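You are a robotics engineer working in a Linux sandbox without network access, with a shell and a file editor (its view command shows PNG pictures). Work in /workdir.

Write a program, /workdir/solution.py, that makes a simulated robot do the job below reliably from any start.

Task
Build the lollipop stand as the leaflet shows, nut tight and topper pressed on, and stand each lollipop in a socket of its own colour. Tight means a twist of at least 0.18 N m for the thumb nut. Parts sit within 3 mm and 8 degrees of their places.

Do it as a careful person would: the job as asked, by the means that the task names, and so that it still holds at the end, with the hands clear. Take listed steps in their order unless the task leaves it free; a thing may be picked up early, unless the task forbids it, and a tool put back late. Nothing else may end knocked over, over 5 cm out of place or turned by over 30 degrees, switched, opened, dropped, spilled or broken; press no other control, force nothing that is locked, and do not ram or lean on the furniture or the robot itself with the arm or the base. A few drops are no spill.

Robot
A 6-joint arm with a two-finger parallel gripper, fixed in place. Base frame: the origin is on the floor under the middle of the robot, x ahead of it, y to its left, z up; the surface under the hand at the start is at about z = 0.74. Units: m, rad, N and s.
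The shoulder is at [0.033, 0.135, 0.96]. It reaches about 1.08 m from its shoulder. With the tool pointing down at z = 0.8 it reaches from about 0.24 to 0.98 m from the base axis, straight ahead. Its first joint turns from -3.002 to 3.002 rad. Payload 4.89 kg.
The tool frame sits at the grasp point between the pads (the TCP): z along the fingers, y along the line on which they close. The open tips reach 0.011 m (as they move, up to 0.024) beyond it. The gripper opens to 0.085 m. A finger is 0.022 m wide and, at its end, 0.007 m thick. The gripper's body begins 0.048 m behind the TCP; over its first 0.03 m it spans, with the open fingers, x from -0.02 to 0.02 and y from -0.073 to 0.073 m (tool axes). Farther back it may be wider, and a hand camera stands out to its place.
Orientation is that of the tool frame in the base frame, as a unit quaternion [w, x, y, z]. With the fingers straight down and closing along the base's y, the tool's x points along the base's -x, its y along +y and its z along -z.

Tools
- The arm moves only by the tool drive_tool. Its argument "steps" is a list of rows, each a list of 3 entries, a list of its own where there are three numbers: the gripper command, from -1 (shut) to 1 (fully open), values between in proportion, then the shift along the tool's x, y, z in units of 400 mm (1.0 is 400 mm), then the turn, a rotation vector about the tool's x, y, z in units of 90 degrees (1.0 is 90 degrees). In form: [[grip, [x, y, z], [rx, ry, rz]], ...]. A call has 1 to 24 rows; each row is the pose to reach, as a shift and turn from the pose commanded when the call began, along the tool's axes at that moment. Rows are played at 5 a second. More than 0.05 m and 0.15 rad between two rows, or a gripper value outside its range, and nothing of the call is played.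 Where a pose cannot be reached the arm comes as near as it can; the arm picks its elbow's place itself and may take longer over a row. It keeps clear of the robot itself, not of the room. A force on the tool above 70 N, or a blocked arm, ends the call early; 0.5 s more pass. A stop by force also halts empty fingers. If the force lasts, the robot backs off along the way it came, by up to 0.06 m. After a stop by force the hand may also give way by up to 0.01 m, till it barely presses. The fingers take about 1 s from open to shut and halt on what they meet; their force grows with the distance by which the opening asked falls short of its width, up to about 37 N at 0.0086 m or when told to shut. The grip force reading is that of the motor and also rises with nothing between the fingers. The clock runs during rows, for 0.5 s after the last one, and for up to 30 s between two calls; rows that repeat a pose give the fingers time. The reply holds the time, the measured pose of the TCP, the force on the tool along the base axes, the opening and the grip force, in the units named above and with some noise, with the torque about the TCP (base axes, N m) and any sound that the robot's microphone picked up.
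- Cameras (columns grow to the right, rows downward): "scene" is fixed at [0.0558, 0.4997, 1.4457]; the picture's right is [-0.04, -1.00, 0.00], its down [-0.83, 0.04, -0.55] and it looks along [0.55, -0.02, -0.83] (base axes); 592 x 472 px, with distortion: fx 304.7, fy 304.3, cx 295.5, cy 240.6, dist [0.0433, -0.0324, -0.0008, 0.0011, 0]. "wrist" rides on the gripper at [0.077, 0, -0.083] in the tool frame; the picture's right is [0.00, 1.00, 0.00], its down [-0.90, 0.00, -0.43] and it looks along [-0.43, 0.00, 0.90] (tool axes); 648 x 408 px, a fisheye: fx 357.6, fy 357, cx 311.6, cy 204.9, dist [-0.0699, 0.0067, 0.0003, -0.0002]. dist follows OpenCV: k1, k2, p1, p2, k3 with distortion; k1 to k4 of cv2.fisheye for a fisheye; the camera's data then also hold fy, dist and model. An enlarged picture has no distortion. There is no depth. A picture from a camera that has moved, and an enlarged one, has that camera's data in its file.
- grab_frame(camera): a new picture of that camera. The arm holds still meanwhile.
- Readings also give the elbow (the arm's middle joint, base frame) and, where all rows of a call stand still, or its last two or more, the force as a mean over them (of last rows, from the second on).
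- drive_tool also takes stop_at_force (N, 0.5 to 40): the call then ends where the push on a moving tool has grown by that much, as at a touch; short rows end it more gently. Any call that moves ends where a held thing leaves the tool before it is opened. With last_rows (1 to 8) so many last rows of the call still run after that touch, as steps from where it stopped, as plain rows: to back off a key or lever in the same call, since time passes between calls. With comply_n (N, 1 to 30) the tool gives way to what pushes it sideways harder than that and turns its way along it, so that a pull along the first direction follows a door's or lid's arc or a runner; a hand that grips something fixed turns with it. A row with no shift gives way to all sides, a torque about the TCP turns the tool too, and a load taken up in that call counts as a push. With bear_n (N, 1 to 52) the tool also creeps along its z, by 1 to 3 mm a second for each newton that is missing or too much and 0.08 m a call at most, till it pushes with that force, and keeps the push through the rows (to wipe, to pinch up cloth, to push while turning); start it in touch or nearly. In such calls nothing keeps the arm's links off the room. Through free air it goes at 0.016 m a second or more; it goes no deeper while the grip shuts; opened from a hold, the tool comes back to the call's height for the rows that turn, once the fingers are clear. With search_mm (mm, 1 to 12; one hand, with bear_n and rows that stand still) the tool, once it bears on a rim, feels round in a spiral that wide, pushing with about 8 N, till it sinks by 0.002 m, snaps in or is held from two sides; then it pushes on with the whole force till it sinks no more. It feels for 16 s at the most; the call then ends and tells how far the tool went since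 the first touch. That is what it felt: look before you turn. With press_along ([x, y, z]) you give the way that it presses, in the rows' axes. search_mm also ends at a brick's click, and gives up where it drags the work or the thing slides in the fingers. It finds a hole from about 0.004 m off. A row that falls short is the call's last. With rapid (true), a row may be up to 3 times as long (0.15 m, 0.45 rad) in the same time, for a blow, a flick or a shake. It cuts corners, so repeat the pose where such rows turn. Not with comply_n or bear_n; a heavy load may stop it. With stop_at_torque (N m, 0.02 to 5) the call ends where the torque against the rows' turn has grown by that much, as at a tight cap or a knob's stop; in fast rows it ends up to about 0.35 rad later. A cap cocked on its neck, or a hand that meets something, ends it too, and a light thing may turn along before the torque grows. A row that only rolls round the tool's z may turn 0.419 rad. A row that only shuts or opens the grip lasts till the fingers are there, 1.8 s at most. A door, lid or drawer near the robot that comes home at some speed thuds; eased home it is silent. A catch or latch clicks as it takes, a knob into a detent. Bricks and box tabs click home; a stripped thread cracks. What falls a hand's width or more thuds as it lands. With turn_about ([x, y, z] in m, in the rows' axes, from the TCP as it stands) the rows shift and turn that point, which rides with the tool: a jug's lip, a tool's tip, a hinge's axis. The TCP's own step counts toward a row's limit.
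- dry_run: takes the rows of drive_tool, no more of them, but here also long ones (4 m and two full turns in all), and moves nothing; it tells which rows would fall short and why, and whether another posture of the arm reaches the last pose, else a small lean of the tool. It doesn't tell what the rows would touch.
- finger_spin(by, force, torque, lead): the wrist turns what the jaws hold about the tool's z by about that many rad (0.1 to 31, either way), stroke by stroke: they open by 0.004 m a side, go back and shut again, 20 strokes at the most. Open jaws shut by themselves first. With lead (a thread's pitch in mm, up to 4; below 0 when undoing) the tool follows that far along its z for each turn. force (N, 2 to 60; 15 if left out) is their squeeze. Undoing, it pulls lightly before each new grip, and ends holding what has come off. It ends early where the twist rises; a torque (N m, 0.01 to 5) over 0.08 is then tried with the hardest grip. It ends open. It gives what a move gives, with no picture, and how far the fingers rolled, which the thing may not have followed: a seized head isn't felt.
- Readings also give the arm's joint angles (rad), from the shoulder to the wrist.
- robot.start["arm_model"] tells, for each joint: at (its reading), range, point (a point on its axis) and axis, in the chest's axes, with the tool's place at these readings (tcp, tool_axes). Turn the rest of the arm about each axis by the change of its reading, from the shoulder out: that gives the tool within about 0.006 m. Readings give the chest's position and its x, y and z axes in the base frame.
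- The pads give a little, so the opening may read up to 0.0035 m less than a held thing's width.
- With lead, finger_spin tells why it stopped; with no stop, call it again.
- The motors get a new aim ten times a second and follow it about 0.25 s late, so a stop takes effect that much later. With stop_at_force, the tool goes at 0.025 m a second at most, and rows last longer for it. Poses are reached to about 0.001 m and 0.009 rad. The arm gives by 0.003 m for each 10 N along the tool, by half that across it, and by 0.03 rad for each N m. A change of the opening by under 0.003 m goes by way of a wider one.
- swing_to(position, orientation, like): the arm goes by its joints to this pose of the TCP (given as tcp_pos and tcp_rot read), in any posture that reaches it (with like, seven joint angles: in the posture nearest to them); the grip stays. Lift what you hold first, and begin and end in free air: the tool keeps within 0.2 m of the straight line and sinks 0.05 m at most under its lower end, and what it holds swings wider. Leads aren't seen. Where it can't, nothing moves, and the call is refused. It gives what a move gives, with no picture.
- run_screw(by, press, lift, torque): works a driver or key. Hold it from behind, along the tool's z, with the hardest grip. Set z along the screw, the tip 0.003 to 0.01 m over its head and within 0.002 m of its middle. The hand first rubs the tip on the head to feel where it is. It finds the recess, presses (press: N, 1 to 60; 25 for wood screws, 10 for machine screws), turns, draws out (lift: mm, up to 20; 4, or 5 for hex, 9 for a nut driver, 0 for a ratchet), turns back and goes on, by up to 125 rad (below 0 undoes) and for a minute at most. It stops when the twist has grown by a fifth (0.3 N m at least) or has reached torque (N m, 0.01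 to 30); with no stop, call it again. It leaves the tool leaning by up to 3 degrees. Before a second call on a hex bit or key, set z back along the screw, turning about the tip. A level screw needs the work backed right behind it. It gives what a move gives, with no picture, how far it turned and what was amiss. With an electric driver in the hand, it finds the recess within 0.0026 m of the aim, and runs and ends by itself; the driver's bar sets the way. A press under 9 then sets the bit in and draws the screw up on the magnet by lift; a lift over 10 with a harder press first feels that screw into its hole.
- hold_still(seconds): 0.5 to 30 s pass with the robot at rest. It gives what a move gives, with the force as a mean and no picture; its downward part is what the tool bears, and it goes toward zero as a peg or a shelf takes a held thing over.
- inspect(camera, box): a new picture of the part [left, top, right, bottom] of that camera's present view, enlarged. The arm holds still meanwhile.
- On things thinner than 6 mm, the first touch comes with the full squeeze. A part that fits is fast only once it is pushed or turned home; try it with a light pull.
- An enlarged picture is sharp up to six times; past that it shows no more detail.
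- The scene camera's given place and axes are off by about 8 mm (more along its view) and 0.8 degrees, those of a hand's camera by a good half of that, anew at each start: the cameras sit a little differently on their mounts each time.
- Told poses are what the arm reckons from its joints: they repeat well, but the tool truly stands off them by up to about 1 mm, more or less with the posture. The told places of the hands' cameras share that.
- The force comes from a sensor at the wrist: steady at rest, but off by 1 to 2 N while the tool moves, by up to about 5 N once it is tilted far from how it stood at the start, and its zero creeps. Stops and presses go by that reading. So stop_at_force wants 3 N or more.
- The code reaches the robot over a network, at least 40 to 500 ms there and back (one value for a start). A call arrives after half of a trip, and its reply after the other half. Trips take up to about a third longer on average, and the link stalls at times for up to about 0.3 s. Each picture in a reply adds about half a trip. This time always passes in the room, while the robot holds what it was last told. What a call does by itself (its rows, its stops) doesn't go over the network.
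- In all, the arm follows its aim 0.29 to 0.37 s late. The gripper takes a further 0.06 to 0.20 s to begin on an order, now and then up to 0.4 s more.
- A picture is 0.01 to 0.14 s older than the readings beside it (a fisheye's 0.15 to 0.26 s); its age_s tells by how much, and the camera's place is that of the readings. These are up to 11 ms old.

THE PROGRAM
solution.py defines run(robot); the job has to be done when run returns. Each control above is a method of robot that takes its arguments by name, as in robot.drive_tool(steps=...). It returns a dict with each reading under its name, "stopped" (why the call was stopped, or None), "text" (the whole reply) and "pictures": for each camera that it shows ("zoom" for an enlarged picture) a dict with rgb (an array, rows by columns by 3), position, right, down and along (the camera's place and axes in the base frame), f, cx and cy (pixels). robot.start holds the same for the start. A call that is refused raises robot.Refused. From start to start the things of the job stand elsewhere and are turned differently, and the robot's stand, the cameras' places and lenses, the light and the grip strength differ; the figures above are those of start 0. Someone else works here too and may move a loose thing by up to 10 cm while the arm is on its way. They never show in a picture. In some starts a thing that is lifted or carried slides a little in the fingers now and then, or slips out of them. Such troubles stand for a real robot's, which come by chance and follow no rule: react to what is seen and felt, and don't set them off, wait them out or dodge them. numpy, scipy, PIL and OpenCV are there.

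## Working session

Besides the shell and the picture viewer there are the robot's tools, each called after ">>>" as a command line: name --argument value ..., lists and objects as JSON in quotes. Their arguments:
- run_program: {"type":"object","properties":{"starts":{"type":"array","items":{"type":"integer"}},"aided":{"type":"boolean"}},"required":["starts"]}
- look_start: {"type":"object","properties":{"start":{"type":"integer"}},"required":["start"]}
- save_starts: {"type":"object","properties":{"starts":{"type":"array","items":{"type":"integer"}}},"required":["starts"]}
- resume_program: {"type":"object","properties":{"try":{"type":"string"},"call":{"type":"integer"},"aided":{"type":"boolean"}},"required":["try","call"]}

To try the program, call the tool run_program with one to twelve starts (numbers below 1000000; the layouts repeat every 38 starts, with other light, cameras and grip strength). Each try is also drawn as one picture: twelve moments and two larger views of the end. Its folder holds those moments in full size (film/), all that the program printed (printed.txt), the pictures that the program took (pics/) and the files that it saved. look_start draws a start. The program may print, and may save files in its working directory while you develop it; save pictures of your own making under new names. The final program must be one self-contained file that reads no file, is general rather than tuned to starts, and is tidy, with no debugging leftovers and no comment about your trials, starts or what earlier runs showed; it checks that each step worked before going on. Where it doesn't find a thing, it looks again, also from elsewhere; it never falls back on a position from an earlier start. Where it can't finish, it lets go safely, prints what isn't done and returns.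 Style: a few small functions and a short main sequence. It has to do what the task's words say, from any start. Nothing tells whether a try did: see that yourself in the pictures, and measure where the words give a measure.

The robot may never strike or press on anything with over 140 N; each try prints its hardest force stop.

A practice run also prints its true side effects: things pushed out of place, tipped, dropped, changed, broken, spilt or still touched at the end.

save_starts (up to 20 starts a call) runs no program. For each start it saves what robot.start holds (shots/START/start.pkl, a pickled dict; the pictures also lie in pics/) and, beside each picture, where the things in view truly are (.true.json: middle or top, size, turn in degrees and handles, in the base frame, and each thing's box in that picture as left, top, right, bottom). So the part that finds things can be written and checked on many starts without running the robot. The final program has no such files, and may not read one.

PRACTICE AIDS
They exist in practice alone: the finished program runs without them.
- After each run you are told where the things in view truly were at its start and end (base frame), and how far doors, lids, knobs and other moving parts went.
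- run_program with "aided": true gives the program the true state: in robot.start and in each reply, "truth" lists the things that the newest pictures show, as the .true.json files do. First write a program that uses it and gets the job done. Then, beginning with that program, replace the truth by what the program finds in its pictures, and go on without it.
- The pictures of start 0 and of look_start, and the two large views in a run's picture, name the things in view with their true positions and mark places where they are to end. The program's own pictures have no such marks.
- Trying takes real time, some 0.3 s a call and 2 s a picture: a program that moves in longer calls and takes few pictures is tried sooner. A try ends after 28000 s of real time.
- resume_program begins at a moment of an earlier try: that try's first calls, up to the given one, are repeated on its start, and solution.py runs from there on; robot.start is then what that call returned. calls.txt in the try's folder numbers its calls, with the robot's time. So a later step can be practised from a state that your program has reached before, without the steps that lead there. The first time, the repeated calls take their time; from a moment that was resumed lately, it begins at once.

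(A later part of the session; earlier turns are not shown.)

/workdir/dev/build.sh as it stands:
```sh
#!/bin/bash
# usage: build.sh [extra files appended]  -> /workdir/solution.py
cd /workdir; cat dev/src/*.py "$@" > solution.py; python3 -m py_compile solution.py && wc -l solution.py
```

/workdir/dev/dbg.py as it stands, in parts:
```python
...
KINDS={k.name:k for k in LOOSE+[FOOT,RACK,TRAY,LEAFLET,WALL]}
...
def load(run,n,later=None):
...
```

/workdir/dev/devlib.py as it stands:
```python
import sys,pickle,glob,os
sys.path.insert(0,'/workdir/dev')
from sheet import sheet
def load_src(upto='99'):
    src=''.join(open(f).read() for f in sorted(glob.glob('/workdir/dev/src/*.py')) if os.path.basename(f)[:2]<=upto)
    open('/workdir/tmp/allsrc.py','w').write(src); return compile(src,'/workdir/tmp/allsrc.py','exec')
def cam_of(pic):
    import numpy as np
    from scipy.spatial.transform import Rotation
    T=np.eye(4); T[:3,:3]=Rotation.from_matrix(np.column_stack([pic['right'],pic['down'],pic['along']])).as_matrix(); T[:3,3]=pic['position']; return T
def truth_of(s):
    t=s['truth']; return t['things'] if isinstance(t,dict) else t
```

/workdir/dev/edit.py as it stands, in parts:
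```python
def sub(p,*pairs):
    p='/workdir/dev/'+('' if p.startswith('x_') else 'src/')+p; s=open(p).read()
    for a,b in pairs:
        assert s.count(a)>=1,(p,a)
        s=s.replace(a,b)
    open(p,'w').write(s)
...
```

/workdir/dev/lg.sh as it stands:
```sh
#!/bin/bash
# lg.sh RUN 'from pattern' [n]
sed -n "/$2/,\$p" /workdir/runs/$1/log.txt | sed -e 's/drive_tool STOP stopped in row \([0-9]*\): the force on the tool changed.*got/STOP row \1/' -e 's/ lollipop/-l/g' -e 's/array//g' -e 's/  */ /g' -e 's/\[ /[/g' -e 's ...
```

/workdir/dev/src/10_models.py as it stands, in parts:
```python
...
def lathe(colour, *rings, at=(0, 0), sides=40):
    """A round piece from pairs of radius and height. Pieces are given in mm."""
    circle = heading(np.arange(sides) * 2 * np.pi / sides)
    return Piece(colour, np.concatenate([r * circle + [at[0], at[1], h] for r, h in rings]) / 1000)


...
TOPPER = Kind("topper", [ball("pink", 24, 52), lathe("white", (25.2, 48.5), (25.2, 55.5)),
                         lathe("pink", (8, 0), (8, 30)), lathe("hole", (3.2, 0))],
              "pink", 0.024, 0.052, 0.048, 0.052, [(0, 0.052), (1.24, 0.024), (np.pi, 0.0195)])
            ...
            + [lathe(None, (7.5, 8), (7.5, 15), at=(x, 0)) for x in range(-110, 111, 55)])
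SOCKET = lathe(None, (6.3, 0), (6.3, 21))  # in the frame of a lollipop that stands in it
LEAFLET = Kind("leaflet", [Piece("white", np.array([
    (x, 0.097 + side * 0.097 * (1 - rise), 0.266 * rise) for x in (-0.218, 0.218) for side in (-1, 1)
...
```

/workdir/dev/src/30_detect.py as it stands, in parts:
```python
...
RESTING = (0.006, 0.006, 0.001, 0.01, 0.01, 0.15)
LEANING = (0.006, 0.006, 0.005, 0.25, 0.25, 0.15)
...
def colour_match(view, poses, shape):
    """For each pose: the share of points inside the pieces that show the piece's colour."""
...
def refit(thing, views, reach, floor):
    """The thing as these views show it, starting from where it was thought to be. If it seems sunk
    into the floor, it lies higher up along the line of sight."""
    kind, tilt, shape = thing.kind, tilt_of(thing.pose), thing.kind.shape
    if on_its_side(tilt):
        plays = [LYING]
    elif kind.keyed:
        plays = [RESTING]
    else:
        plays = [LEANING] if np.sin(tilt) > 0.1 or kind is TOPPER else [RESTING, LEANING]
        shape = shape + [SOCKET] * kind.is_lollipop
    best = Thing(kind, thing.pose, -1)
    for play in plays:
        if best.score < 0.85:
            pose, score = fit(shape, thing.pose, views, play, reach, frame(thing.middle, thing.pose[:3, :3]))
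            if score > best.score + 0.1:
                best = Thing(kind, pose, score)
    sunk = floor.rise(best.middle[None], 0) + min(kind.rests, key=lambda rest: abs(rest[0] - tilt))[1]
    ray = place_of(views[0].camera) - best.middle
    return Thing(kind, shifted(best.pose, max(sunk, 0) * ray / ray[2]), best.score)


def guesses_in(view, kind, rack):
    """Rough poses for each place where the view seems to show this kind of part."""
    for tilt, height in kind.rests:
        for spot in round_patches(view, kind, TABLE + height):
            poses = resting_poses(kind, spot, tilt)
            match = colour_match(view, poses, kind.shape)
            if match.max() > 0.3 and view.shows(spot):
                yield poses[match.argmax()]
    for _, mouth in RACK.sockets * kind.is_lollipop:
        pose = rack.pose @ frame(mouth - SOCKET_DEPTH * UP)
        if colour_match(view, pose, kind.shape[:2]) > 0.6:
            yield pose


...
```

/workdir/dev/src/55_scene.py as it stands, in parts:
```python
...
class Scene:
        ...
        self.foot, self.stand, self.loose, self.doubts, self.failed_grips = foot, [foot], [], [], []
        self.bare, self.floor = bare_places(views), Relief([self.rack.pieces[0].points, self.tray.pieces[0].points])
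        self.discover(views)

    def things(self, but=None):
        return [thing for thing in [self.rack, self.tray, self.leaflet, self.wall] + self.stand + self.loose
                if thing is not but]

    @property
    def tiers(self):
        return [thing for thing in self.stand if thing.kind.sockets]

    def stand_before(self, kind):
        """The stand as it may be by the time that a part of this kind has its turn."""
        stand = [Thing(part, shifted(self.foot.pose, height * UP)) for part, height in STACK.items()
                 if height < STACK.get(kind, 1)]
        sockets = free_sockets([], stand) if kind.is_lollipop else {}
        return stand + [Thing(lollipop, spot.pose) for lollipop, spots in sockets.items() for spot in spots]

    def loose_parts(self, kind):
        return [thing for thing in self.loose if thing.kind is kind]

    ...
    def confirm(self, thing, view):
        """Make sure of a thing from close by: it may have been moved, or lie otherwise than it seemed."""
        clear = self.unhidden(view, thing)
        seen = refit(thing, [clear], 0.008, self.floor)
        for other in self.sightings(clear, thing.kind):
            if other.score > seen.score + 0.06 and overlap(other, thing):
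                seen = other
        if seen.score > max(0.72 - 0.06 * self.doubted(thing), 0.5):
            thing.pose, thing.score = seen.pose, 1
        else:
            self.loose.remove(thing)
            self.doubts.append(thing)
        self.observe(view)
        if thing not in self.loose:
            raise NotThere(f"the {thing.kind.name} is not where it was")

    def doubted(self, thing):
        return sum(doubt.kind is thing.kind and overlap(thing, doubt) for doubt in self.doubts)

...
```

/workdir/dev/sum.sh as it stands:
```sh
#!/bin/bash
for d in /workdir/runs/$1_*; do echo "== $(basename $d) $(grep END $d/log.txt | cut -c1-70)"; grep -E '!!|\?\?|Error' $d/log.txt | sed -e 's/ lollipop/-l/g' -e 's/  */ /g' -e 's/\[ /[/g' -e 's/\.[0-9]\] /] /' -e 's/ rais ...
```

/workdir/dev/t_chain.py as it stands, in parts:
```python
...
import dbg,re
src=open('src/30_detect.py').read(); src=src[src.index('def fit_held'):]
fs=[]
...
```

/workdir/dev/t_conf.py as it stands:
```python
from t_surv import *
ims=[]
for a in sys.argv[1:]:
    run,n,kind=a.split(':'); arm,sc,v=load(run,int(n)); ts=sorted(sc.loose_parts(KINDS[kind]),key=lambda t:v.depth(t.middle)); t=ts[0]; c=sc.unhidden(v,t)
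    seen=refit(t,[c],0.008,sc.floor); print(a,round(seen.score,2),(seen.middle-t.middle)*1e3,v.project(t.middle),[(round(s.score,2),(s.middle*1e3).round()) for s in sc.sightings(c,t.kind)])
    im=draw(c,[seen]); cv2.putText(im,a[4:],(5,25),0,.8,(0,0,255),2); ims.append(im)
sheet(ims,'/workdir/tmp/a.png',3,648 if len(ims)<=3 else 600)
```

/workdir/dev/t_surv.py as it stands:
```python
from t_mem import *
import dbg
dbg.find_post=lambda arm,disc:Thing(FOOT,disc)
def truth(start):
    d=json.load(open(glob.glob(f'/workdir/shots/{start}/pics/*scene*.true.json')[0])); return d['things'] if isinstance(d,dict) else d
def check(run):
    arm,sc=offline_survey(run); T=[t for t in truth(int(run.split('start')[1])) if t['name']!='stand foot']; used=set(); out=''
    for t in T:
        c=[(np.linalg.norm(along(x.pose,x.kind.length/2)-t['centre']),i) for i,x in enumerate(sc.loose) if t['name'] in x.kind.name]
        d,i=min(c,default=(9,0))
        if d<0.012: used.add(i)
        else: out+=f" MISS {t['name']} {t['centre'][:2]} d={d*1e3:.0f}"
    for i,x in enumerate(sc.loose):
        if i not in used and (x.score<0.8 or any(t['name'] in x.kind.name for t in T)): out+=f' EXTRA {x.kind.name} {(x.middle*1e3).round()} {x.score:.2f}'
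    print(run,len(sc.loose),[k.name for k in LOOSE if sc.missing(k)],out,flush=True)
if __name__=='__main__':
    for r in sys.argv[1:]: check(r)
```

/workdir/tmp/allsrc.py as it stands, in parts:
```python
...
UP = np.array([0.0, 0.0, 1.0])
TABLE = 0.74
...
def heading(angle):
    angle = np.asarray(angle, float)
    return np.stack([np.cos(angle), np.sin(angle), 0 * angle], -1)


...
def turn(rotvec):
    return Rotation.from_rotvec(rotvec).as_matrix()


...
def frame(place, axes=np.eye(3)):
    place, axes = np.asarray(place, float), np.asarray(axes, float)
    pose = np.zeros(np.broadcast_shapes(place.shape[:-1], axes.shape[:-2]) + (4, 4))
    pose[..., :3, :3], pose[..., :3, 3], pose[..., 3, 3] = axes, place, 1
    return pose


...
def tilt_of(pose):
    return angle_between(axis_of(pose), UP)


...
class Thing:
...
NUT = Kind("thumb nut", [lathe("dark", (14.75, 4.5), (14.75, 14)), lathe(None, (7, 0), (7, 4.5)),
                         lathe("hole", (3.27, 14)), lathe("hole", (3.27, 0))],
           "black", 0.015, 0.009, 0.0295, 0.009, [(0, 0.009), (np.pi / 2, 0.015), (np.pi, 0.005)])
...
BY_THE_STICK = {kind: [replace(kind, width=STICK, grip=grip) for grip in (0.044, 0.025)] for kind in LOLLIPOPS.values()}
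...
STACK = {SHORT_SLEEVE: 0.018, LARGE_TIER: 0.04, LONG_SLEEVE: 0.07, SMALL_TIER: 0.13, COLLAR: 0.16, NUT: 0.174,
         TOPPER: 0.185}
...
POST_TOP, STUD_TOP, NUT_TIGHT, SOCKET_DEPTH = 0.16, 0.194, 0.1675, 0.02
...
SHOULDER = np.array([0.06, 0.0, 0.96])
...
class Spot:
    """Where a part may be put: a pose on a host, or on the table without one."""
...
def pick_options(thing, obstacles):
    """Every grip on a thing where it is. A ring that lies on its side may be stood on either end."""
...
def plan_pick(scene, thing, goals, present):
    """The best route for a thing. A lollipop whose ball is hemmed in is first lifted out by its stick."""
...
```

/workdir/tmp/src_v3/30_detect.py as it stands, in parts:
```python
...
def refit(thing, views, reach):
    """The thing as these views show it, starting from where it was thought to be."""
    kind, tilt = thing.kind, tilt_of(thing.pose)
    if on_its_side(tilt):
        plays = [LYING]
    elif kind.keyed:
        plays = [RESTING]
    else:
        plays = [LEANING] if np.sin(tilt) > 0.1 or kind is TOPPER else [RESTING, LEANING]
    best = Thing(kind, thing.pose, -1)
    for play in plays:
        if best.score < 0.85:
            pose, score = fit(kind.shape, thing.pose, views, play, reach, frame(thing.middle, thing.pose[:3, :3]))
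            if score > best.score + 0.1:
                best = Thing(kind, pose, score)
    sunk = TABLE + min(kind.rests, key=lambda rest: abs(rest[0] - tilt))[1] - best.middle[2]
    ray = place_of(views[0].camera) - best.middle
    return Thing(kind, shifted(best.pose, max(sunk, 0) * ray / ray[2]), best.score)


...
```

```bash
cd /workdir/dev; python3 - <<'EOF'
from edit import *
sub('10_models.py',('''
SOCKET = lathe(None, (6.3, 0), (6.3, 21))  # in the frame of a lollipop that stands in it''',''),
('''    @property
    def reversed(self):''','''    @property
    def in_socket(self):
        return self.kind.is_lollipop and tilt_of(self.pose) < 0.4

    @property
    def reversed(self):'''))
sub('30_detect.py',('''    kind, tilt, shape = thing.kind, tilt_of(thing.pose), thing.kind.shape
''','''    kind, tilt = thing.kind, tilt_of(thing.pose)
    shape = kind.shape[:-1] if thing.in_socket else kind.shape  # its stick is mostly hidden
'''),('''        plays = [LEANING] if np.sin(tilt) > 0.1 or kind is TOPPER else [RESTING, LEANING]
        shape = shape + [SOCKET] * kind.is_lollipop
''','''        plays = [LEANING] if np.sin(tilt) > 0.1 or kind.has_ball else [RESTING, LEANING]
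'''),('colour_match(view, pose, kind.shape[:2]) > 0.6','colour_match(view, pose, kind.shape[:2]) > 0.55'))
sub('55_scene.py',('if seen.score > max(0.72 - 0.06 * self.doubted(thing), 0.5):','if seen.score > (0.5 if seen.in_socket else max(0.72 - 0.06 * self.doubted(thing), 0.5)):'))
EOF
python3 t_conf.py  "027_start3:138:orange lollipop" "027_start4:111:orange lollipop"; cat t_mem.py; ls ../runs | grep -E '^02[567]' | tr '\n' ' '; time python3 t_surv.py 026_start{8,10,12,13} 027_start{3,4,33,16}
```

```text
027_start3:138:orange lollipop 0.83 [-1.1 -0.4  1.9] [308.1 426.2] [(0.84, array([660., 355., 832.]))]
027_start4:111:orange lollipop 0.61 [ 0.9 -0.4 -1.1] [323.4 440.8] [(0.65, array([ 571., -578.,  828.]))]
from t_cal3 import *
import resource,time
class Rb:
    pass
def offline_survey(run):
    sh=shots(run); it=iter(sh)
    arm=FakeArm(dict(tool=np.eye(4),width=0,fix=np.eye(4),balance=None,held=[]))
    arm.travel=lambda *a:None
    def snap(*a):
        p,arm.pose,arm.width=next(it); return p
    arm.snap=snap
    globals()['x']=0
    import dbg; dbg.find_post=lambda arm,disc:Thing(FOOT,disc); dbg.roughly_find_foot=lambda arm:np.array([.5,.4,.75])
    return arm,survey(arm)
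if __name__=='__main__':
    t=time.time(); arm,sc=offline_survey(sys.argv[1]); print(len(sc.loose),time.time()-t,'s; peak MB',resource.getrusage(0).ru_maxrss/1024)
025_start10 025_start29 025_start35 025_start7 025_start8 026_start10 026_start11 026_start12 026_start13 026_start14 026_start16 026_start17 026_start18 026_start21 026_start8 027_start10 027_start12 027_start16 027_start18 027_start3 027_start33 027_start4 027_start7 026_start8 17 [] 
026_start10 17 [] Traceback (most recent call last):
  File "/workdir/dev/t_surv.py", line 17, in <module>
    for r in sys.argv[1:]: check(r)
                           ~~~~~^^^
  File "/workdir/dev/t_surv.py", line 7, in check
    arm,sc=offline_survey(run); T=[t for t in truth(int(run.split('start')[1])) if t['name']!='stand foot']; used=set(); out=''
           ~~~~~~~~~~~~~~^^^^^
  File "/workdir/dev/t_mem.py", line 6, in offline_survey
    sh=shots(run); it=iter(sh)
  File "/workdir/dev/t_cal3.py", line 9, in shots
    d=pickle.load(open(f'/workdir/runs/{run}/shots/{n:03d}.pkl','rb')); d['pic']['rgb']=cv2.imdecode(d['pic']['rgb'],1); out.append((d['pic'],d['tool'],d['width']))
                  ~~~~^^^^^^^^^^^^^^^^^^^^^^^^^^^^^^^^^^^^^^^^^^^^^^^
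FileNotFoundError: [Errno 2] No such file or directory: '/workdir/runs/026_start12/shots/001.pkl'

real	0m47.251s
user	0m45.098s
sys	0m0.688s
```

```bash
cd /workdir/dev; sed -i 's/> 2300:/> 1900:/' x_debug.py; time python3 t_surv.py 027_start{3,4,33,16,10}; cat > t_env.py <<'EOF'
from dbg import *
arm,sc,v=load('027_start4',84); sc.loose=[]
k=KINDS['red lollipop']
for r in (0.95,1.0,1.03,1.06,1.1):
    out=''
    for yaw in range(0,360,15):
        b=0.0; place=SHOULDER*[1,1,0]+r*heading(b)+(TABLE+0.0132)*UP
        t=Thing(k,frame(place,turn((b+np.radians(yaw))*UP)@turn([0,1.434,0]))@frame(-k.middle*UP))
        c=min(pick_options(Thing(kk,t.pose),[]).cost.min() for kk in [k]+BY_THE_STICK[k]); out+=f'{c:4.0f}'
    print(r,out)
k=NUT
for tilt,h in k.rests:
    t=Thing(k,frame(np.array([.6,0,TABLE+h]),turn([0,tilt,0]))@frame(-k.middle*UP)); sc.loose=[t]; sc.stand=sc.stand[:6]
    g,spots=plan_pick(sc,t,[Spot(frame(STACK[k]*UP),sc.foot,STUD_TOP-STACK[k])],arm.pose); print(tilt,g.cost,len(spots))
EOF
python3 t_env.py
```

```text
027_start3 17 [] 
027_start4 17 [] 
027_start33 17 [] 
027_start16 17 [] 
027_start10 17 [] 
0.95    1   1   1   2   2   3   3   3   2   2   1   3   1   1   1   2   2   3   3   3   2   2   1   1
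1.0    2   2   2   3   5   5   7   6   5   3   3   4   4   2   2   3   5   6   8   5   5   3   2   2
1.03    3   3   3   5   6   8 inf  11   8   5   4   5   5   3   3   5   7  10 inf   8   6   5   4   3
1.06    4   4   5 inf inf inf inf inf inf  11 inf   6   6   4  11  11  11 inf inf inf inf inf   6   4
1.1  inf inf inf inf inf inf inf inf inf inf inf inf inf inf inf inf inf inf inf inf inf inf inf inf
0 2.830572762558371 1
1.5707963267948966 13.211987465478805 13
3.141592653589793 15.348100089483577 13
real	1m58.716s
user	1m54.232s
sys	0m1.596s
```

```bash
cd /workdir; dev/build.sh dev/x_debug.py; du -sh runs; df -h /workdir | tail -1
```

```text
1975 solution.py
7.4G	runs
/dev/vda        252G  9.0G   73G  12% /
```

>>> run_program --starts '[3,4,9,10,13,14,16,18]'

```text
start 3: the program ran to its end; ended at 1658 s after 750 calls; force stops 0; side effects: none; picture: runs/030_start3/film.png
truly, at the start (base frame, m): stand foot middle [0.564, 0.511, 0.837], turned -48.0 degrees; large tier middle [0.364, 0.625, 0.755], turned -83.0 degrees; small tier middle [0.607, 0.695, 0.755], turned 156.0 degrees; short sleeve middle [0.171, 0.703, 0.751], turned 168.0 degrees; long sleeve middle [0.489, 0.897, 0.753], turned 78.0 degrees; collar middle [0.137, 0.652, 0.744], turned -143.0 degrees; lollipop middle [0.798, 0.465, 0.748], turned -172.0 degrees; lollipop middle [0.567, 0.326, 0.748], turned -137.0 degrees; lollipop middle [0.548, 0.193, 0.748], turned 52.0 degrees; lollipop middle [0.827, 0.33, 0.756], turned -119.0 degrees; lollipop middle [0.716, 0.605, 0.748], turned 0.0 degrees; lollipop middle [0.726, 0.154, 0.748], turned 90.0 degrees; lollipop middle [0.926, 0.241, 0.748], turned 109.0 degrees; lollipop middle [0.641, 0.416, 0.748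], turned 109.0 degrees; lollipop middle [0.634, 0.247, 0.748], turned 160.0 degrees; lollipop middle [0.869, 0.419, 0.748], turned 31.0 degrees
truly, at the end (base frame, m): stand foot middle [0.563, 0.512, 0.837], turned -50.0 degrees; large tier middle [0.562, 0.512, 0.795], turned -53.0 degrees; small tier middle [0.562, 0.512, 0.884], turned 125.0 degrees; long sleeve middle [0.562, 0.512, 0.84], turned -88.0 degrees; collar middle [0.562, 0.512, 0.903], turned 153.0 degrees; lollipop middle [0.606, 0.452, 0.832], turned -128.0 degrees; lollipop middle [0.64, 0.52, 0.832], turned -117.0 degrees; lollipop middle [0.535, 0.445, 0.832], turned 163.0 degrees; lollipop middle [0.516, 0.576, 0.832], turned 23.0 degrees; lollipop middle [0.489, 0.504, 0.832], turned 113.0 degrees; lollipop middle [0.591, 0.58, 0.832], turned -9.0 degrees; lollipop middle [0.605, 0.504, 0.921], turned -130.0 degrees; lollipop middle [0.571, 0.555, 0.921], turned 11.0 degrees; lollipop middle [0.52, 0.518, 0.921], turned 100.0 degrees; lollipop middle [0.555, 0.469, 0.921], turned 148.0 degrees; thumb nut middle [0.563, 0.512, 0.914], turned 51.0 degrees
Not done: not every socket has its lollipop. Still to place: green lollipop

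start 4: the program ran to its end; ended at 1143 s after 541 calls; force stops 0; side effects: none; picture: runs/030_start4/film.png
truly, at the start (base frame, m): stand foot middle [0.615, -0.383, 0.837], turned -154.0 degrees; large tier middle [0.611, -0.101, 0.755], turned -90.0 degrees; small tier middle [0.837, -0.175, 0.755], turned -85.0 degrees; short sleeve middle [0.691, 0.13, 0.751], turned 31.0 degrees; long sleeve middle [0.688, -0.237, 0.77], turned -32.0 degrees; collar middle [0.404, -0.153, 0.744], turned 40.0 degrees; lollipop middle [0.733, -0.571, 0.752], turned 120.0 degrees; lollipop middle [0.681, -0.549, 0.756], turned -54.0 degrees; lollipop middle [0.45, -0.567, 0.748], turned 172.0 degrees; lollipop middle [0.702, -0.808, 0.748], turned -79.0 degrees; lollipop middle [0.624, -0.693, 0.756], turned -68.0 degrees; lollipop middle [0.474, -0.729, 0.748], turned 34.0 degrees; lollipop middle [0.836, -0.274, 0.748], turned -91.0 degrees; lollipop middle [0.458, -0.416, 0.748], turned 14.0 degrees; lollipop middle [0.781, -0.663, 0.748], turned -26.0 degrees; lollipop middle [0.767, -0.428, 0.748], turned 24.0 degrees
truly, at the end (base frame, m): stand foot middle [0.615, -0.383, 0.837], turned -155.0 degrees; large tier middle [0.615, -0.383, 0.795], turned -159.0 degrees; small tier middle [0.615, -0.383, 0.884], turned -160.0 degrees; long sleeve middle [0.616, -0.384, 0.84], turned 10.0 degrees; collar middle [0.615, -0.383, 0.903], turned 16.0 degrees; lollipop middle [0.546, -0.413, 0.832], turned 126.0 degrees; lollipop middle [0.623, -0.307, 0.832], turned -24.0 degrees; lollipop middle [0.553, -0.336, 0.832], turned 27.0 degrees; lollipop middle [0.686, -0.354, 0.832], turned -75.0 degrees; lollipop middle [0.605, -0.456,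 0.832], turned 128.0 degrees; lollipop middle [0.676, -0.429, 0.832], turned -103.0 degrees; lollipop middle [0.634, -0.343, 0.921], turned -5.0 degrees; lollipop middle [0.575, -0.367, 0.921], turned 76.0 degrees; lollipop middle [0.597, -0.426, 0.921], turned 136.0 degrees; lollipop middle [0.653, -0.404, 0.921], turned -105.0 degrees; thumb nut middle [0.615, -0.383, 0.914], turned 11.0 degrees

start 9: the program ran to its end; ended at 1104 s after 488 calls; force stops 0; side effects: none; picture: runs/030_start9/film.png
truly, at the start (base frame, m): stand foot middle [0.482, 0.554, 0.837], turned -130.0 degrees; large tier middle [0.135, 0.517, 0.755], turned -132.0 degrees; small tier middle [0.43, 0.809, 0.755], turned 67.0 degrees; short sleeve middle [0.094, 0.711, 0.755], turned -125.0 degrees; long sleeve middle [0.0, 0.699, 0.77], turned -33.0 degrees; collar middle [-0.011, 0.641, 0.744], turned 150.0 degrees; lollipop middle [0.554, 0.133, 0.748], turned 42.0 degrees; lollipop middle [0.444, 0.369, 0.748], turned 40.0 degrees; lollipop middle [0.596, 0.397, 0.753], turned -25.0 degrees; lollipop middle [0.522, 0.233, 0.752], turned -60.0 degrees; lollipop middle [0.673, 0.428, 0.748], turned 44.0 degrees; lollipop middle [0.664, 0.154, 0.752], turned 32.0 degrees; lollipop middle [0.509, 0.405, 0.748], turned 133.0 degrees; lollipop middle [0.342, 0.343, 0.748], turned 82.0 degrees; lollipop middle [0.827, 0.211, 0.748], turned 5.0 degrees; lollipop middle [0.305, 0.241, 0.748], turned -10.0 degrees
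truly, at the end (base frame, m): stand foot middle [0.481, 0.553, 0.837], turned -131.0 degrees; large tier middle [0.482, 0.554, 0.795], turned -134.0 degrees; small tier middle [0.482, 0.553, 0.884], turned 44.0 degrees; long sleeve middle [0.482, 0.554, 0.84], turned -80.0 degrees; collar middle [0.481, 0.554, 0.903], turned 90.0 degrees; lollipop middle [0.428, 0.499, 0.832], turned 151.0 degrees; lollipop middle [0.503, 0.48, 0.832], turned -149.0 degrees; lollipop middle [0.408, 0.573, 0.832], turned 63.0 degrees; lollipop middle [0.532, 0.607, 0.832], turned -50.0 degrees; lollipop middle [0.464, 0.626, 0.832], turned 0.0 degrees; lollipop middle [0.557, 0.536, 0.832], turned -124.0 degrees; lollipop middle [0.485, 0.598, 0.921], turned 19.0 degrees; lollipop middle [0.438, 0.558, 0.921], turned 108.0 degrees; lollipop middle [0.481, 0.511, 0.921], turned -171.0 degrees; lollipop middle [0.528, 0.551, 0.921], turned -111.0 degrees; thumb nut middle [0.481, 0.553, 0.914], turned -131.0 degrees

start 10: the program ran to its end; ended at 316 s after 121 calls; force stops 0; side effects: none; picture: runs/030_start10/film.png
truly, at the start (base frame, m): stand foot middle [0.415, 0.474, 0.837], turned -140.0 degrees; large tier middle [0.284, 0.652, 0.755], turned -42.0 degrees; small tier middle [0.458, 0.78, 0.755], turned -36.0 degrees; short sleeve middle [0.107, 0.457, 0.751], turned -97.0 degrees; long sleeve middle [0.234, 0.93, 0.77], turned 176.0 degrees; collar middle [0.525, 0.923, 0.744], turned -179.0 degrees; lollipop middle [0.564, 0.316, 0.752], turned -40.0 degrees; lollipop middle [0.832, 0.188, 0.748], turned 133.0 degrees; lollipop middle [0.538, 0.353, 0.752], turned -89.0 degrees; lollipop middle [0.637, 0.222, 0.754], turned 69.0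 degrees; lollipop middle [0.426, 0.243, 0.748], turned 113.0 degrees; lollipop middle [0.553, 0.116, 0.748], turned -87.0 degrees; lollipop middle [0.658, 0.391, 0.755], turned -93.0 degrees; lollipop middle [0.553, 0.602, 0.748], turned -132.0 degrees; lollipop middle [0.611, 0.474, 0.748], turned 141.0 degrees; lollipop middle [0.829, 0.338, 0.748], turned 96.0 degrees
truly, at the end (base frame, m): stand foot middle [0.416, 0.474, 0.837], turned -140.0 degrees; large tier middle [0.416, 0.475, 0.795], turned -140.0 degrees; small tier middle [0.415, 0.474, 0.885], turned 41.0 degrees; long sleeve middle [0.416, 0.474, 0.84], turned -171.0 degrees; collar middle [0.525, 0.923, 0.744], turned -179.0 degrees; lollipop middle [0.564, 0.316, 0.752], turned -40.0 degrees; lollipop middle [0.832, 0.188, 0.748], turned 133.0 degrees; lollipop middle [0.538, 0.353, 0.752], turned -89.0 degrees; lollipop middle [0.637, 0.222, 0.754], turned 69.0 degrees; lollipop middle [0.426, 0.243, 0.748], turned 113.0 degrees; lollipop middle [0.553, 0.116, 0.748], turned -87.0 degrees; lollipop middle [0.658, 0.391, 0.755], turned -93.0 degrees; lollipop middle [0.553, 0.602, 0.748], turned -132.0 degrees; lollipop middle [0.611, 0.474, 0.748], turned 141.0 degrees; lollipop middle [0.829, 0.338, 0.748], turned 96.0 degrees; thumb nut middle [0.549, 0.708, 0.747], turned -180.0 degrees
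Not done: there is no way to grip the collar. Still to place: collar, thumb nut, topper, green lollipop, yellow lollipop, red lollipop, orange lollipop, purple lollipop

start 13: the program ran to its end; ended at 1147 s after 487 calls; force stops 0; side effects: none; picture: runs/030_start13/film.png
truly, at the start (base frame, m): stand foot middle [0.376, 0.383, 0.837], turned -95.0 degrees; large tier middle [0.105, 0.591, 0.755], turned 175.0 degrees; small tier middle [0.457, 0.726, 0.755], turned -144.0 degrees; short sleeve middle [0.356, 0.55, 0.751], turned 126.0 degrees; long sleeve middle [-0.003, 0.786, 0.77], turned -145.0 degrees; collar middle [0.273, 0.734, 0.744], turned 54.0 degrees; lollipop middle [0.57, 0.49, 0.748], turned -48.0 degrees; lollipop middle [0.462, 0.525, 0.748], turned 70.0 degrees; lollipop middle [0.655, 0.195, 0.752], turned -29.0 degrees; lollipop middle [0.678, 0.4, 0.75], turned 167.0 degrees; lollipop middle [0.307, 0.515, 0.748], turned -155.0 degrees; lollipop middle [0.703, 0.282, 0.754], turned -83.0 degrees; lollipop middle [0.741, 0.15, 0.748], turned -54.0 degrees; lollipop middle [0.575, 0.294, 0.756], turned -99.0 degrees; lollipop middle [0.575, 0.667, 0.748], turned 8.0 degrees; lollipop middle [0.503, 0.079, 0.748], turned -173.0 degrees
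truly, at the end (base frame, m): large tier middle [0.377, 0.383, 0.795], turned 80.0 degrees; small tier middle [0.377, 0.383, 0.884], turned -103.0 degrees; collar middle [0.377, 0.384, 0.903], turned 11.0 degrees; lollipop middle [0.36, 0.309, 0.832], turned -164.0 degrees; lollipop middle [0.434, 0.337, 0.832], turned -146.0 degrees; lollipop middle [0.306, 0.355, 0.832], turned 84.0 degrees; lollipop middle [0.393, 0.459, 0.832], turned 14.0 degrees; lollipop middle [0.321, 0.434, 0.832], turned 65.0 degrees; lollipop middle [0.45, 0.408, 0.832], turned -66.0 degrees; lollipop middle [0.35, 0.42, 0.921], turned 23.0 degrees; lollipop middle [0.341, 0.362, 0.921], turned 93.0 degrees; lollipop middle [0.397, 0.346, 0.921], turned -167.0 degrees; lollipop middle [0.413, 0.404, 0.921], turned -88.0 degrees; thumb nut middle [0.377, 0.383, 0.914], turned 154.0 degrees; ball topper middle [0.377, 0.383, 0.963], turned -121.0 degrees

start 14: the program ran to its end; ended at 1906 s after 808 calls; force stops 0; side effects: none; picture: runs/030_start14/film.png
truly, at the start (base frame, m): stand foot middle [0.495, 0.559, 0.837], turned -67.0 degrees; large tier middle [0.332, 0.407, 0.755], turned -139.0 degrees; small tier middle [0.428, 0.766, 0.755], turned -63.0 degrees; short sleeve middle [0.271, 0.587, 0.751], turned 164.0 degrees; long sleeve middle [0.334, 0.614, 0.77], turned 122.0 degrees; collar middle [0.211, 0.474, 0.744], turned 109.0 degrees; lollipop middle [0.515, 0.396, 0.748], turned -10.0 degrees; lollipop middle [0.526, 0.182, 0.748], turned 136.0 degrees; lollipop middle [0.445, 0.262, 0.748], turned -172.0 degrees; lollipop middle [0.638, 0.347, 0.756], turned -32.0 degrees; lollipop middle [0.657, 0.401, 0.752], turned 109.0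 degrees; lollipop middle [0.75, 0.139, 0.748], turned 49.0 degrees; lollipop middle [0.597, 0.221, 0.752], turned 75.0 degrees; lollipop middle [0.717, 0.415, 0.75], turned -163.0 degrees; lollipop middle [0.886, 0.237, 0.748], turned -46.0 degrees; lollipop middle [0.598, 0.434, 0.748], turned 149.0 degrees
truly, at the end (base frame, m): stand foot middle [0.569, 0.555, 0.837], turned -68.0 degrees; large tier middle [0.569, 0.555, 0.795], turned -72.0 degrees; small tier middle [0.569, 0.555, 0.884], turned -73.0 degrees; lollipop middle [0.593, 0.485, 0.832], turned -157.0 degrees; lollipop middle [0.516, 0.498, 0.832], turned 163.0 degrees; lollipop middle [0.547, 0.627, 0.832], turned 43.0 degrees; lollipop middle [0.492, 0.57, 0.832], turned 103.0 degrees; lollipop middle [0.44, 0.349, 0.748], turned 130.0 degrees; lollipop middle [0.608, 0.536, 0.921], turned 72.0 degrees; lollipop middle [0.592, 0.594, 0.921], turned -28.0 degrees; lollipop middle [0.528, 0.577, 0.921], turned 52.0 degrees; lollipop middle [0.55, 0.517, 0.921], turned 161.0 degrees; thumb nut middle [0.569, 0.555, 0.914], turned -38.0 degrees; ball topper middle [0.569, 0.555, 0.963], turned 9.0 degrees; leaflet middle [0.837, 0.542, 0.873], turned -49.0 degrees
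CRASH

start 16: the program ran to its end; ended at 1129 s after 512 calls; force stops 0; side effects: none; picture: runs/030_start16/film.png
truly, at the start (base frame, m): stand foot middle [0.324, 0.356, 0.837], turned -150.0 degrees; large tier middle [0.26, 0.612, 0.755], turned -55.0 degrees; small tier middle [0.42, 0.772, 0.755], turned 122.0 degrees; short sleeve middle [0.187, 0.475, 0.751], turned 123.0 degrees; long sleeve middle [0.135, 0.815, 0.77], turned -125.0 degrees; collar middle [0.527, 0.562, 0.744], turned -106.0 degrees; lollipop middle [0.809, 0.153, 0.748], turned 117.0 degrees; lollipop middle [0.623, 0.386, 0.752], turned -171.0 degrees; lollipop middle [0.73, 0.057, 0.748], turned -52.0 degrees; lollipop middle [0.601, 0.095, 0.748], turned -103.0 degrees; lollipop middle [0.683, 0.187, 0.754], turned -138.0 degrees; lollipop middle [0.503, 0.407, 0.748], turned 27.0 degrees; lollipop middle [0.412, 0.544, 0.748], turned -24.0 degrees; lollipop middle [0.569, 0.48, 0.748], turned -138.0 degrees; lollipop middle [0.602, 0.52, 0.748], turned 39.0 degrees; lollipop middle [0.717, 0.229, 0.755], turned -123.0 degrees
truly, at the end (base frame, m): stand foot middle [0.325, 0.356, 0.837], turned -151.0 degrees; large tier middle [0.325, 0.356, 0.795], turned -154.0 degrees; small tier middle [0.325, 0.356, 0.884], turned 24.0 degrees; long sleeve middle [0.326, 0.356, 0.84], turned -90.0 degrees; collar middle [0.325, 0.355, 0.903], turned -130.0 degrees; lollipop middle [0.259, 0.321, 0.832], turned 81.0 degrees; lollipop middle [0.328, 0.432, 0.832], turned 20.0 degrees; lollipop middle [0.387, 0.316, 0.832], turned -149.0 degrees; lollipop middle [0.395, 0.391, 0.832], turned -89.0 degrees; lollipop middle [0.319, 0.277, 0.832],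 turned -179.0 degrees; lollipop middle [0.263, 0.396, 0.832], turned 40.0 degrees; lollipop middle [0.339, 0.395, 0.921], turned -1.0 degrees; lollipop middle [0.285, 0.373, 0.921], turned 89.0 degrees; lollipop middle [0.309, 0.318, 0.921], turned 157.0 degrees; lollipop middle [0.366, 0.343, 0.921], turned -60.0 degrees; thumb nut middle [0.325, 0.356, 0.914], turned 131.0 degrees

start 18: the program ran to its end; ended at 1330 s after 613 calls; force stops 0; side effects: none; picture: runs/030_start18/film.png
truly, at the start (base frame, m): stand foot middle [0.382, 0.345, 0.837], turned 49.0 degrees; large tier middle [0.196, 0.568, 0.755], turned -59.0 degrees; small tier middle [0.476, 0.481, 0.755], turned 27.0 degrees; short sleeve middle [0.066, 0.731, 0.751], turned 2.0 degrees; long sleeve middle [0.232, 0.312, 0.77], turned 93.0 degrees; collar middle [0.416, 0.59, 0.744], turned 137.0 degrees; lollipop middle [0.58, 0.377, 0.752], turned 169.0 degrees; lollipop middle [0.266, 0.431, 0.748], turned 86.0 degrees; lollipop middle [0.546, 0.379, 0.748], turned -18.0 degrees; lollipop middle [0.469, 0.167, 0.748], turned -37.0 degrees; lollipop middle [0.737, 0.26, 0.756], turned -141.0 degrees; lollipop middle [0.635, 0.17, 0.754], turned 129.0 degrees; lollipop middle [0.54, 0.105, 0.748], turned 159.0 degrees; lollipop middle [0.625, 0.241, 0.756], turned 51.0 degrees; lollipop middle [0.703, 0.406, 0.748], turned -167.0 degrees; lollipop middle [0.655, 0.387, 0.753], turned -7.0 degrees
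truly, at the end (base frame, m): stand foot middle [0.383, 0.345, 0.837], turned 48.0 degrees; large tier middle [0.383, 0.345, 0.795], turned -134.0 degrees; small tier middle [0.383, 0.345, 0.884], turned 43.0 degrees; long sleeve middle [0.382, 0.345, 0.84], turned 145.0 degrees; collar middle [0.383, 0.344, 0.903], turned 92.0 degrees; lollipop middle [0.33, 0.288, 0.832], turned 160.0 degrees; lollipop middle [0.362, 0.415, 0.832], turned 31.0 degrees; lollipop middle [0.312, 0.364, 0.832], turned 120.0 degrees; lollipop middle [0.437, 0.397, 0.832], turned -10.0 degrees; lollipop middle [0.406, 0.271, 0.832], turned -180.0 degrees; lollipop middle [0.456, 0.326, 0.832], turned -9.0 degrees; lollipop middle [0.379, 0.302, 0.921], turned -163.0 degrees; lollipop middle [0.426, 0.341, 0.921], turned -81.0 degrees; lollipop middle [0.384, 0.386, 0.921], turned 140.0 degrees; lollipop middle [0.341, 0.345, 0.921], turned 83.0 degrees; thumb nut middle [0.383, 0.345, 0.914], turned -84.0 degrees
```

```bash
cd /workdir; dev/sum.sh 030 16
```

```text
== 030_start10 [ 121  315.4] END real 508s cpu 45s pictures 42 MB 325
[92 247] !! TROUBLE there is no way to grip the collar
[106 279] !! TROUBLE there is no way to grip the collar
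[120 313] !! TROUBLE there is no way to grip the collar
[120 313] !! TROUBLE there is no way to grip the collar
== 030_start13 [ 487 1146.8] END real 1968s cpu 121s pictures 122 MB 324
 twist True n=73 ... 16 28 29 32 43 46 4 47 01 01]
== 030_start14 [ 809 1905.4] END real 3139s cpu 305s pictures 201 MB 379
[36 99] !! foot is not where it was
[166 399] !! thumb nut is not where it was
[406 1008] ?? HOLD CHANGED yellow-l [-1.9 0.6 5.7] #91
[657 1563] !! green-l was set down too often
 raise SystemError("out of time")
SystemError: out of time
 twist True n=109 ... 1 08 04 11 19 24 38 46 01 -01]
== 030_start16 [ 512 1129.3] END real 2042s cpu 103s pictures 123 MB 325
[248 619] ?? MISSED foot short 9.4 topper
[253 626] ?? MISSED foot short 9.3 topper
[258 633] ?? MISSED foot short 9.1 topper
[263 640] ?? MISSED foot short 9.2 topper
[268 647] ?? MISSED foot short 9.3 topper
[273 654] ?? MISSED foot short 9.2 topper
[278 661] ?? MISSED foot short 9.1 topper
 twist True n=99 ... 2 12 13 19 25 36 47 54 01 0]
== 030_start18 [ 613 1329.5] END real 2309s cpu 146s pictures 151 MB 324
[274 653] ?? HOLD CHANGED red-l [-1.2 -7.9 -0.8] #49
[289 685] ?? HOLD CHANGED yellow-l [3.3 6.3 1.3] #54
[305 714] ?? HOLD CHANGED yellow-l [-1.4 8.5 -0.4] #58
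[437 971] !! green-l slipped out of the fingers
[556 1210] !! purple-l slipped out of the fingers
 twist True n=114 ... 11 14 15 21 24 21 29 48 0 0]
== 030_start3 [ 750 1657.8] END real 2749s cpu 174s pictures 226 MB 325
[325 807] ?? HOLD CHANGED red-l [-1.2 -8.6 -0.2] #71
[401 958] ?? HOLD CHANGED green-l [-3.8 -0.3 2. ] #92
[470 1104] ?? HOLD CHANGED orange-l [-2.3 10.3 -1.4] #112
[546 1254] ?? HOLD CHANGED orange-l [-4.5 -1.2 0.4] #133
[571 1311] !! green-l is not where it was
[612 1382] !! green-l is not in sight
[667 1487] !! green-l is not in sight
[687 1531] !! green-l is not where it was
[725 1598] !! green-l is not in sight
[725 1598] !! green-l is not in sight
[749 1652] !! TROUBLE not every socket has its-l
 twist True n=94 ... 24 23 13 16 32 42 42 6 04 0]
== 030_start4 [ 541 1142.6] END real 2010s cpu 133s pictures 134 MB 324
[249 599] ?? MISSED foot short 8.6 topper
 twist True n=88 ... 25 22 25 28 26 26 26 55 -02 -01]
== 030_start9 [ 488 1103.2] END real 2051s cpu 103s pictures 115 MB 325
[321 758] ?? HOLD CHANGED green-l [3.3 0.1 -2.4] #64
[355 830] ?? HOLD CHANGED red-l [14.6 -0.3 -26. ] #74
[357 834] ?? HOLD CHANGED red-l [-14. -0.1 24.3] #75
 twist True n=113 ... 29 3 24 19 24 32 43 48 0 01]
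```

```bash
cd /workdir; head -2 runs/030_start16/log.txt | tail -1 | cut -c1-250; head -3 runs/030_start16/log.txt | grep -o 'fix.*'; dev/lg.sh 030_start16 'PICK topper' 42 | grep -v STOP | cut -c1-140; for s in 3 4 9 13 14 18; do echo $s $(grep -o 'fix.*' runs/030_start$s/log.txt); awk '/PICK/{k=($0~/topper/)} k&&/host|MISSED|lower on|hold s/{gsub(/  +/," "); print}' runs/030_start$s/log.txt | cut -c12-110; done
```

```text
[  27   46.4]   #13 post s 1.00 [ 0.9 -0.   0.1] turned 30.3
fixtures [0.74, 0.63, 0.67] loose 17 [] fix [ 4.3 -0.5 -0.5] [ 0.4  0.1 -0.3]
[236 591] PICK topper [255. 956. 792.] tilt 1 goals 1
[239 601] #44 confirm topper s 0.94 moved [2.9 1. 0. ] tilt 0
[240 603] grasp cost 1.3 gap 66 lean [30. -0.] tool tilt 30
[244 610] #45 hold s [0.88] grip [0.4 0. 10.9] lean [28.9 -0.1] tip moved [-0.8 -0.6 1. ] w 47.2
[246 615] #46 hold s [0.85] grip [0. 0.5 11.6] lean [28. 0.] tip moved [-1.1 0.5 1. ] w 47.2
[246 615] host foot [0.5 1. 0. ] turn [-0. 0. -0.4] s [0.68, 0.52]
[248 619] ?? MISSED foot short 9.4 raised 0.0 side [-0.4 0.3] topper
[251 622] #47 hold s [0.83] grip [0.1 0.2 11.7] lean [27.9 -0. ] tip moved [-0. -0.4 0.2] w 47.2
[251 622] host foot [0.2 -0.3 -0.1] turn [-0. -0. -0.1] s [0.67, 0.48]
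[253 626] ?? MISSED foot short 9.3 raised 0.0 side [-0.3 -0.6] topper
[256 629] #48 hold s [0.85] grip [0.1 0.3 11.9] lean [28. -0.] tip moved [0.1 0.1 0.2] w 47.2
[256 629] host foot [-0.1 0. -0.1] turn [0. -0. 0.1] s [0.66, 0.48]
[258 633] ?? MISSED foot short 9.1 raised 0.0 side [-0.5 -0.4] topper
[261 636] #49 hold s [0.84] grip [0.1 0.5 12.2] lean [27.9 0.1] tip moved [-0.1 0.3 0.3] w 47.2
[261 636] host foot [-0.1 0. -0. ] turn [-0. -0. -0.] s [0.65, 0.44]
[263 640] ?? MISSED foot short 9.2 raised -0.0 side [0.5 -0.3] topper
[266 643] #50 hold s [0.85] grip [-0.1 0.1 11.7] lean [27.9 -0. ] tip moved [-0.2 -0.5 -0.4] w 47.2
[266 643] host foot [0.3 -0.1 0.2] turn [-0. -0. -0.] s [0.67, 0.48]
[268 647] ?? MISSED foot short 9.3 raised 0.0 side [-0.6 -0.3] topper
[271 650] #51 hold s [0.85] grip [0. 0.1 11.8] lean [28. 0.1] tip moved [0.2 0.2 0.1] w 47.2
[271 650] host foot [-0.1 0.1 0. ] turn [-0. -0. 0.] s [0.67, 0.48]
[273 654] ?? MISSED foot short 9.2 raised 0.0 side [-0.2 0.1] topper
[276 656] #52 hold s [0.85] grip [-0.2 0.3 11.9] lean [28. 0.1] tip moved [-0.3 0.1 0.1] w 47.2
[276 656] host foot [-0.1 -0. 0. ] turn [-0. 0. -0.1] s [0.66, 0.48]
[278 661] ?? MISSED foot short 9.1 raised 0.0 side [0.1 0.2] topper
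[281 664] #53 hold s [0.86] grip [-0. 0.3 11.7] lean [27.9 0. ] tip moved [0.1 -0. -0.2] w 47.2
[281 664] host foot [-0.1 -0.2 0. ] turn [0. 0. 0.1] s [0.67, 0.48]
[283 669] drive_tool ['heard: snap'] F [0.2, 0.9, 2.3] z 0.9867 w 0.0472 
[283 669] lower on foot short 0.2 raised 0.0 side [-0.3 -0.5] topper
[287 674] #54 shows topper True [0.91]
[287 674] #54 left topper at goal
[287 674] PICK green-l [517. 377. 753.] tilt 82 goals 2
[290 683] #55 confirm green-l s 0.96 moved [0.8 0.1 0. ] tilt 82
[291 685] grasp cost 3.7 gap 45 lean [50. 0.] tool tilt 32
3 fixtures [0.84, 0.75, 0.71] loose 17 [] fix [ 6.8 3.6 -1.2] [-0.2 -0.1 -0.2]
 #26 hold s [0.73] grip [ 0.2 0.6 10.8] lean [28.1 0.1] tip moved [-1.4 0.6 1.2] w 47.2
 #27 hold s [0.69, 0.69, 0.68, 0.66, 0.68, 0.69, 0.43, 0.24] grip [-0.4 0.8 10.6] lean [29.2 4.1] t
 lower on table short -0.8 raised 0.0 side [-0.4 1.1] topper
] #56 hold s [0.99] grip [-0.4 -0.2 10.6] lean [19.8 -0. ] tip moved [-0.3 -0.1 0.4] w 47.6
] #57 hold s [0.97] grip [-0.3 -0.1 11.1] lean [19.7 0. ] tip moved [0. 0.1 0.5] w 47.6
] host foot [ 0. -0.1 -0.1] turn [ 0. 0. -0.1] s [0.72, 0.44]
] lower on foot short 0.4 raised 0.0 side [ 0.2 -0.5] topper
4 fixtures [0.75, 0.63, 0.66] loose 17 [] fix [ 1.4 -0.8 10.4] [ 0.1 0.3 -0.3]
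] #48 hold s [0.97] grip [-0.4 0. 11.4] lean [19.3 0.2] tip moved [-0.7 -0.1 0.7] w 47.6
] #49 hold s [0.98] grip [-0.3 0.4 11.2] lean [19.1 0.2] tip moved [-0.1 0.4 -0.1] w 47.6
] host foot [-0.3 -0.2 0.1] turn [ 0. 0. -0.3] s [0.67, 0.48]
] ?? MISSED foot short 8.6 raised 0.0 side [ 1. -0.] topper
] #50 hold s [0.99] grip [-0.2 0.1 11.4] lean [19. 0.3] tip moved [ 0.1 -0.3 0.2] w 47.6
] host foot [-0.1 -0.3 0. ] turn [-0. 0. 0.2] s [0.68, 0.56]
] lower on foot short -0.3 raised 0.0 side [-0.6 -0.3] topper
9 fixtures [0.78, 0.55, 0.51] loose 17 [('short sleeve', 0.69)] fix [-4.3 3.4 0.7] [-0.2 0.2 0.3]
] #45 hold s [0.86] grip [-0.1 -0.3 11.7] lean [19.8 0.1] tip moved [ 0.2 -0.8 1. ] w 47.2
] #46 hold s [0.9] grip [-0.7 -0. 11.7] lean [19.8 0.1] tip moved [-0.5 0.2 0.1] w 47.2
] host foot [-0.2 0.4 -0.3] turn [-0. -0. 0.] s [0.79, 0.56]
] lower on foot short -0.2 raised 0.0 side [ 0.4 -0.1] topper
13 fixtures [0.85, 0.67, 0.63] loose 17 [] fix [ 0.6 0.3 -8. ] [-0.6 0.4 0.2]
] #44 hold s [0.94] grip [-0.4 0.6 10.8] lean [19.7 -0.4] tip moved [-0.2 0.3 0.6] w 47.6
] #45 hold s [0.98] grip [-0.1 0.7 10.3] lean [19.5 -0.3] tip moved [ 0.1 0.2 -0.5] w 47.6
] host foot [-0.4 0.2 -0.3] turn [-0. 0. -0.2] s [0.79, 0.44]
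] lower on foot short 0.2 raised 0.0 side [-0. 0.8] topper
14 fixtures [0.79, 0.55, 0.65] loose 17 [] fix [ 3.2 -1. -2.3] [-0.2 -0.2 0.4] fix).behind(hand_solids(self.pose, self.width))
] #48 hold s [0.9] grip [-0.4 0.4 11.2] lean [19.4 0.3] tip moved [-0.6 1. 1. ] w 47.6
] #49 hold s [0.94] grip [-1.1 0.5 11.5] lean [19.6 0.3] tip moved [-0.5 0. 0.2] w 47.6
] lower on table short -0.7 raised 0.0 side [-0.1 0.1] topper
] #68 hold s [0.94] grip [-0.5 -0. 12.3] lean [19.6 0.1] tip moved [-0.3 -0.1 1.3] w 47.6
] #69 hold s [0.9] grip [-0.7 -0.2 11.9] lean [19.3 -0.1] tip moved [-0.4 -0.4 -0.3] w 47.6
] host foot [-0.4 0.9 0.1] turn [-0. -0. -0.1] s [0.76, 0.56]
] lower on foot short 0.2 raised 0.0 side [ 0.2 -0.9] topper
18 fixtures [0.8, 0.77, 0.61] loose 17 [] fix [ 0.9 1.6 -9.9] [-0.4 0.3 0.2]
] #44 hold s [0.95] grip [ 0.8 0.4 10.8] lean [19.9 -0.1] tip moved [0. 0.6 0.4] w 47.6
] #45 hold s [0.99] grip [ 0.8 0.1 10.7] lean [19.8 -0.3] tip moved [-0. -0.6 0. ] w 47.6
] host foot [-0.5 -0.2 -0.4] turn [-0. -0. 0.2] s [0.79, 0.36]
] lower on foot short 0.9 raised 0.0 side [-0.2 0.4] topper
```

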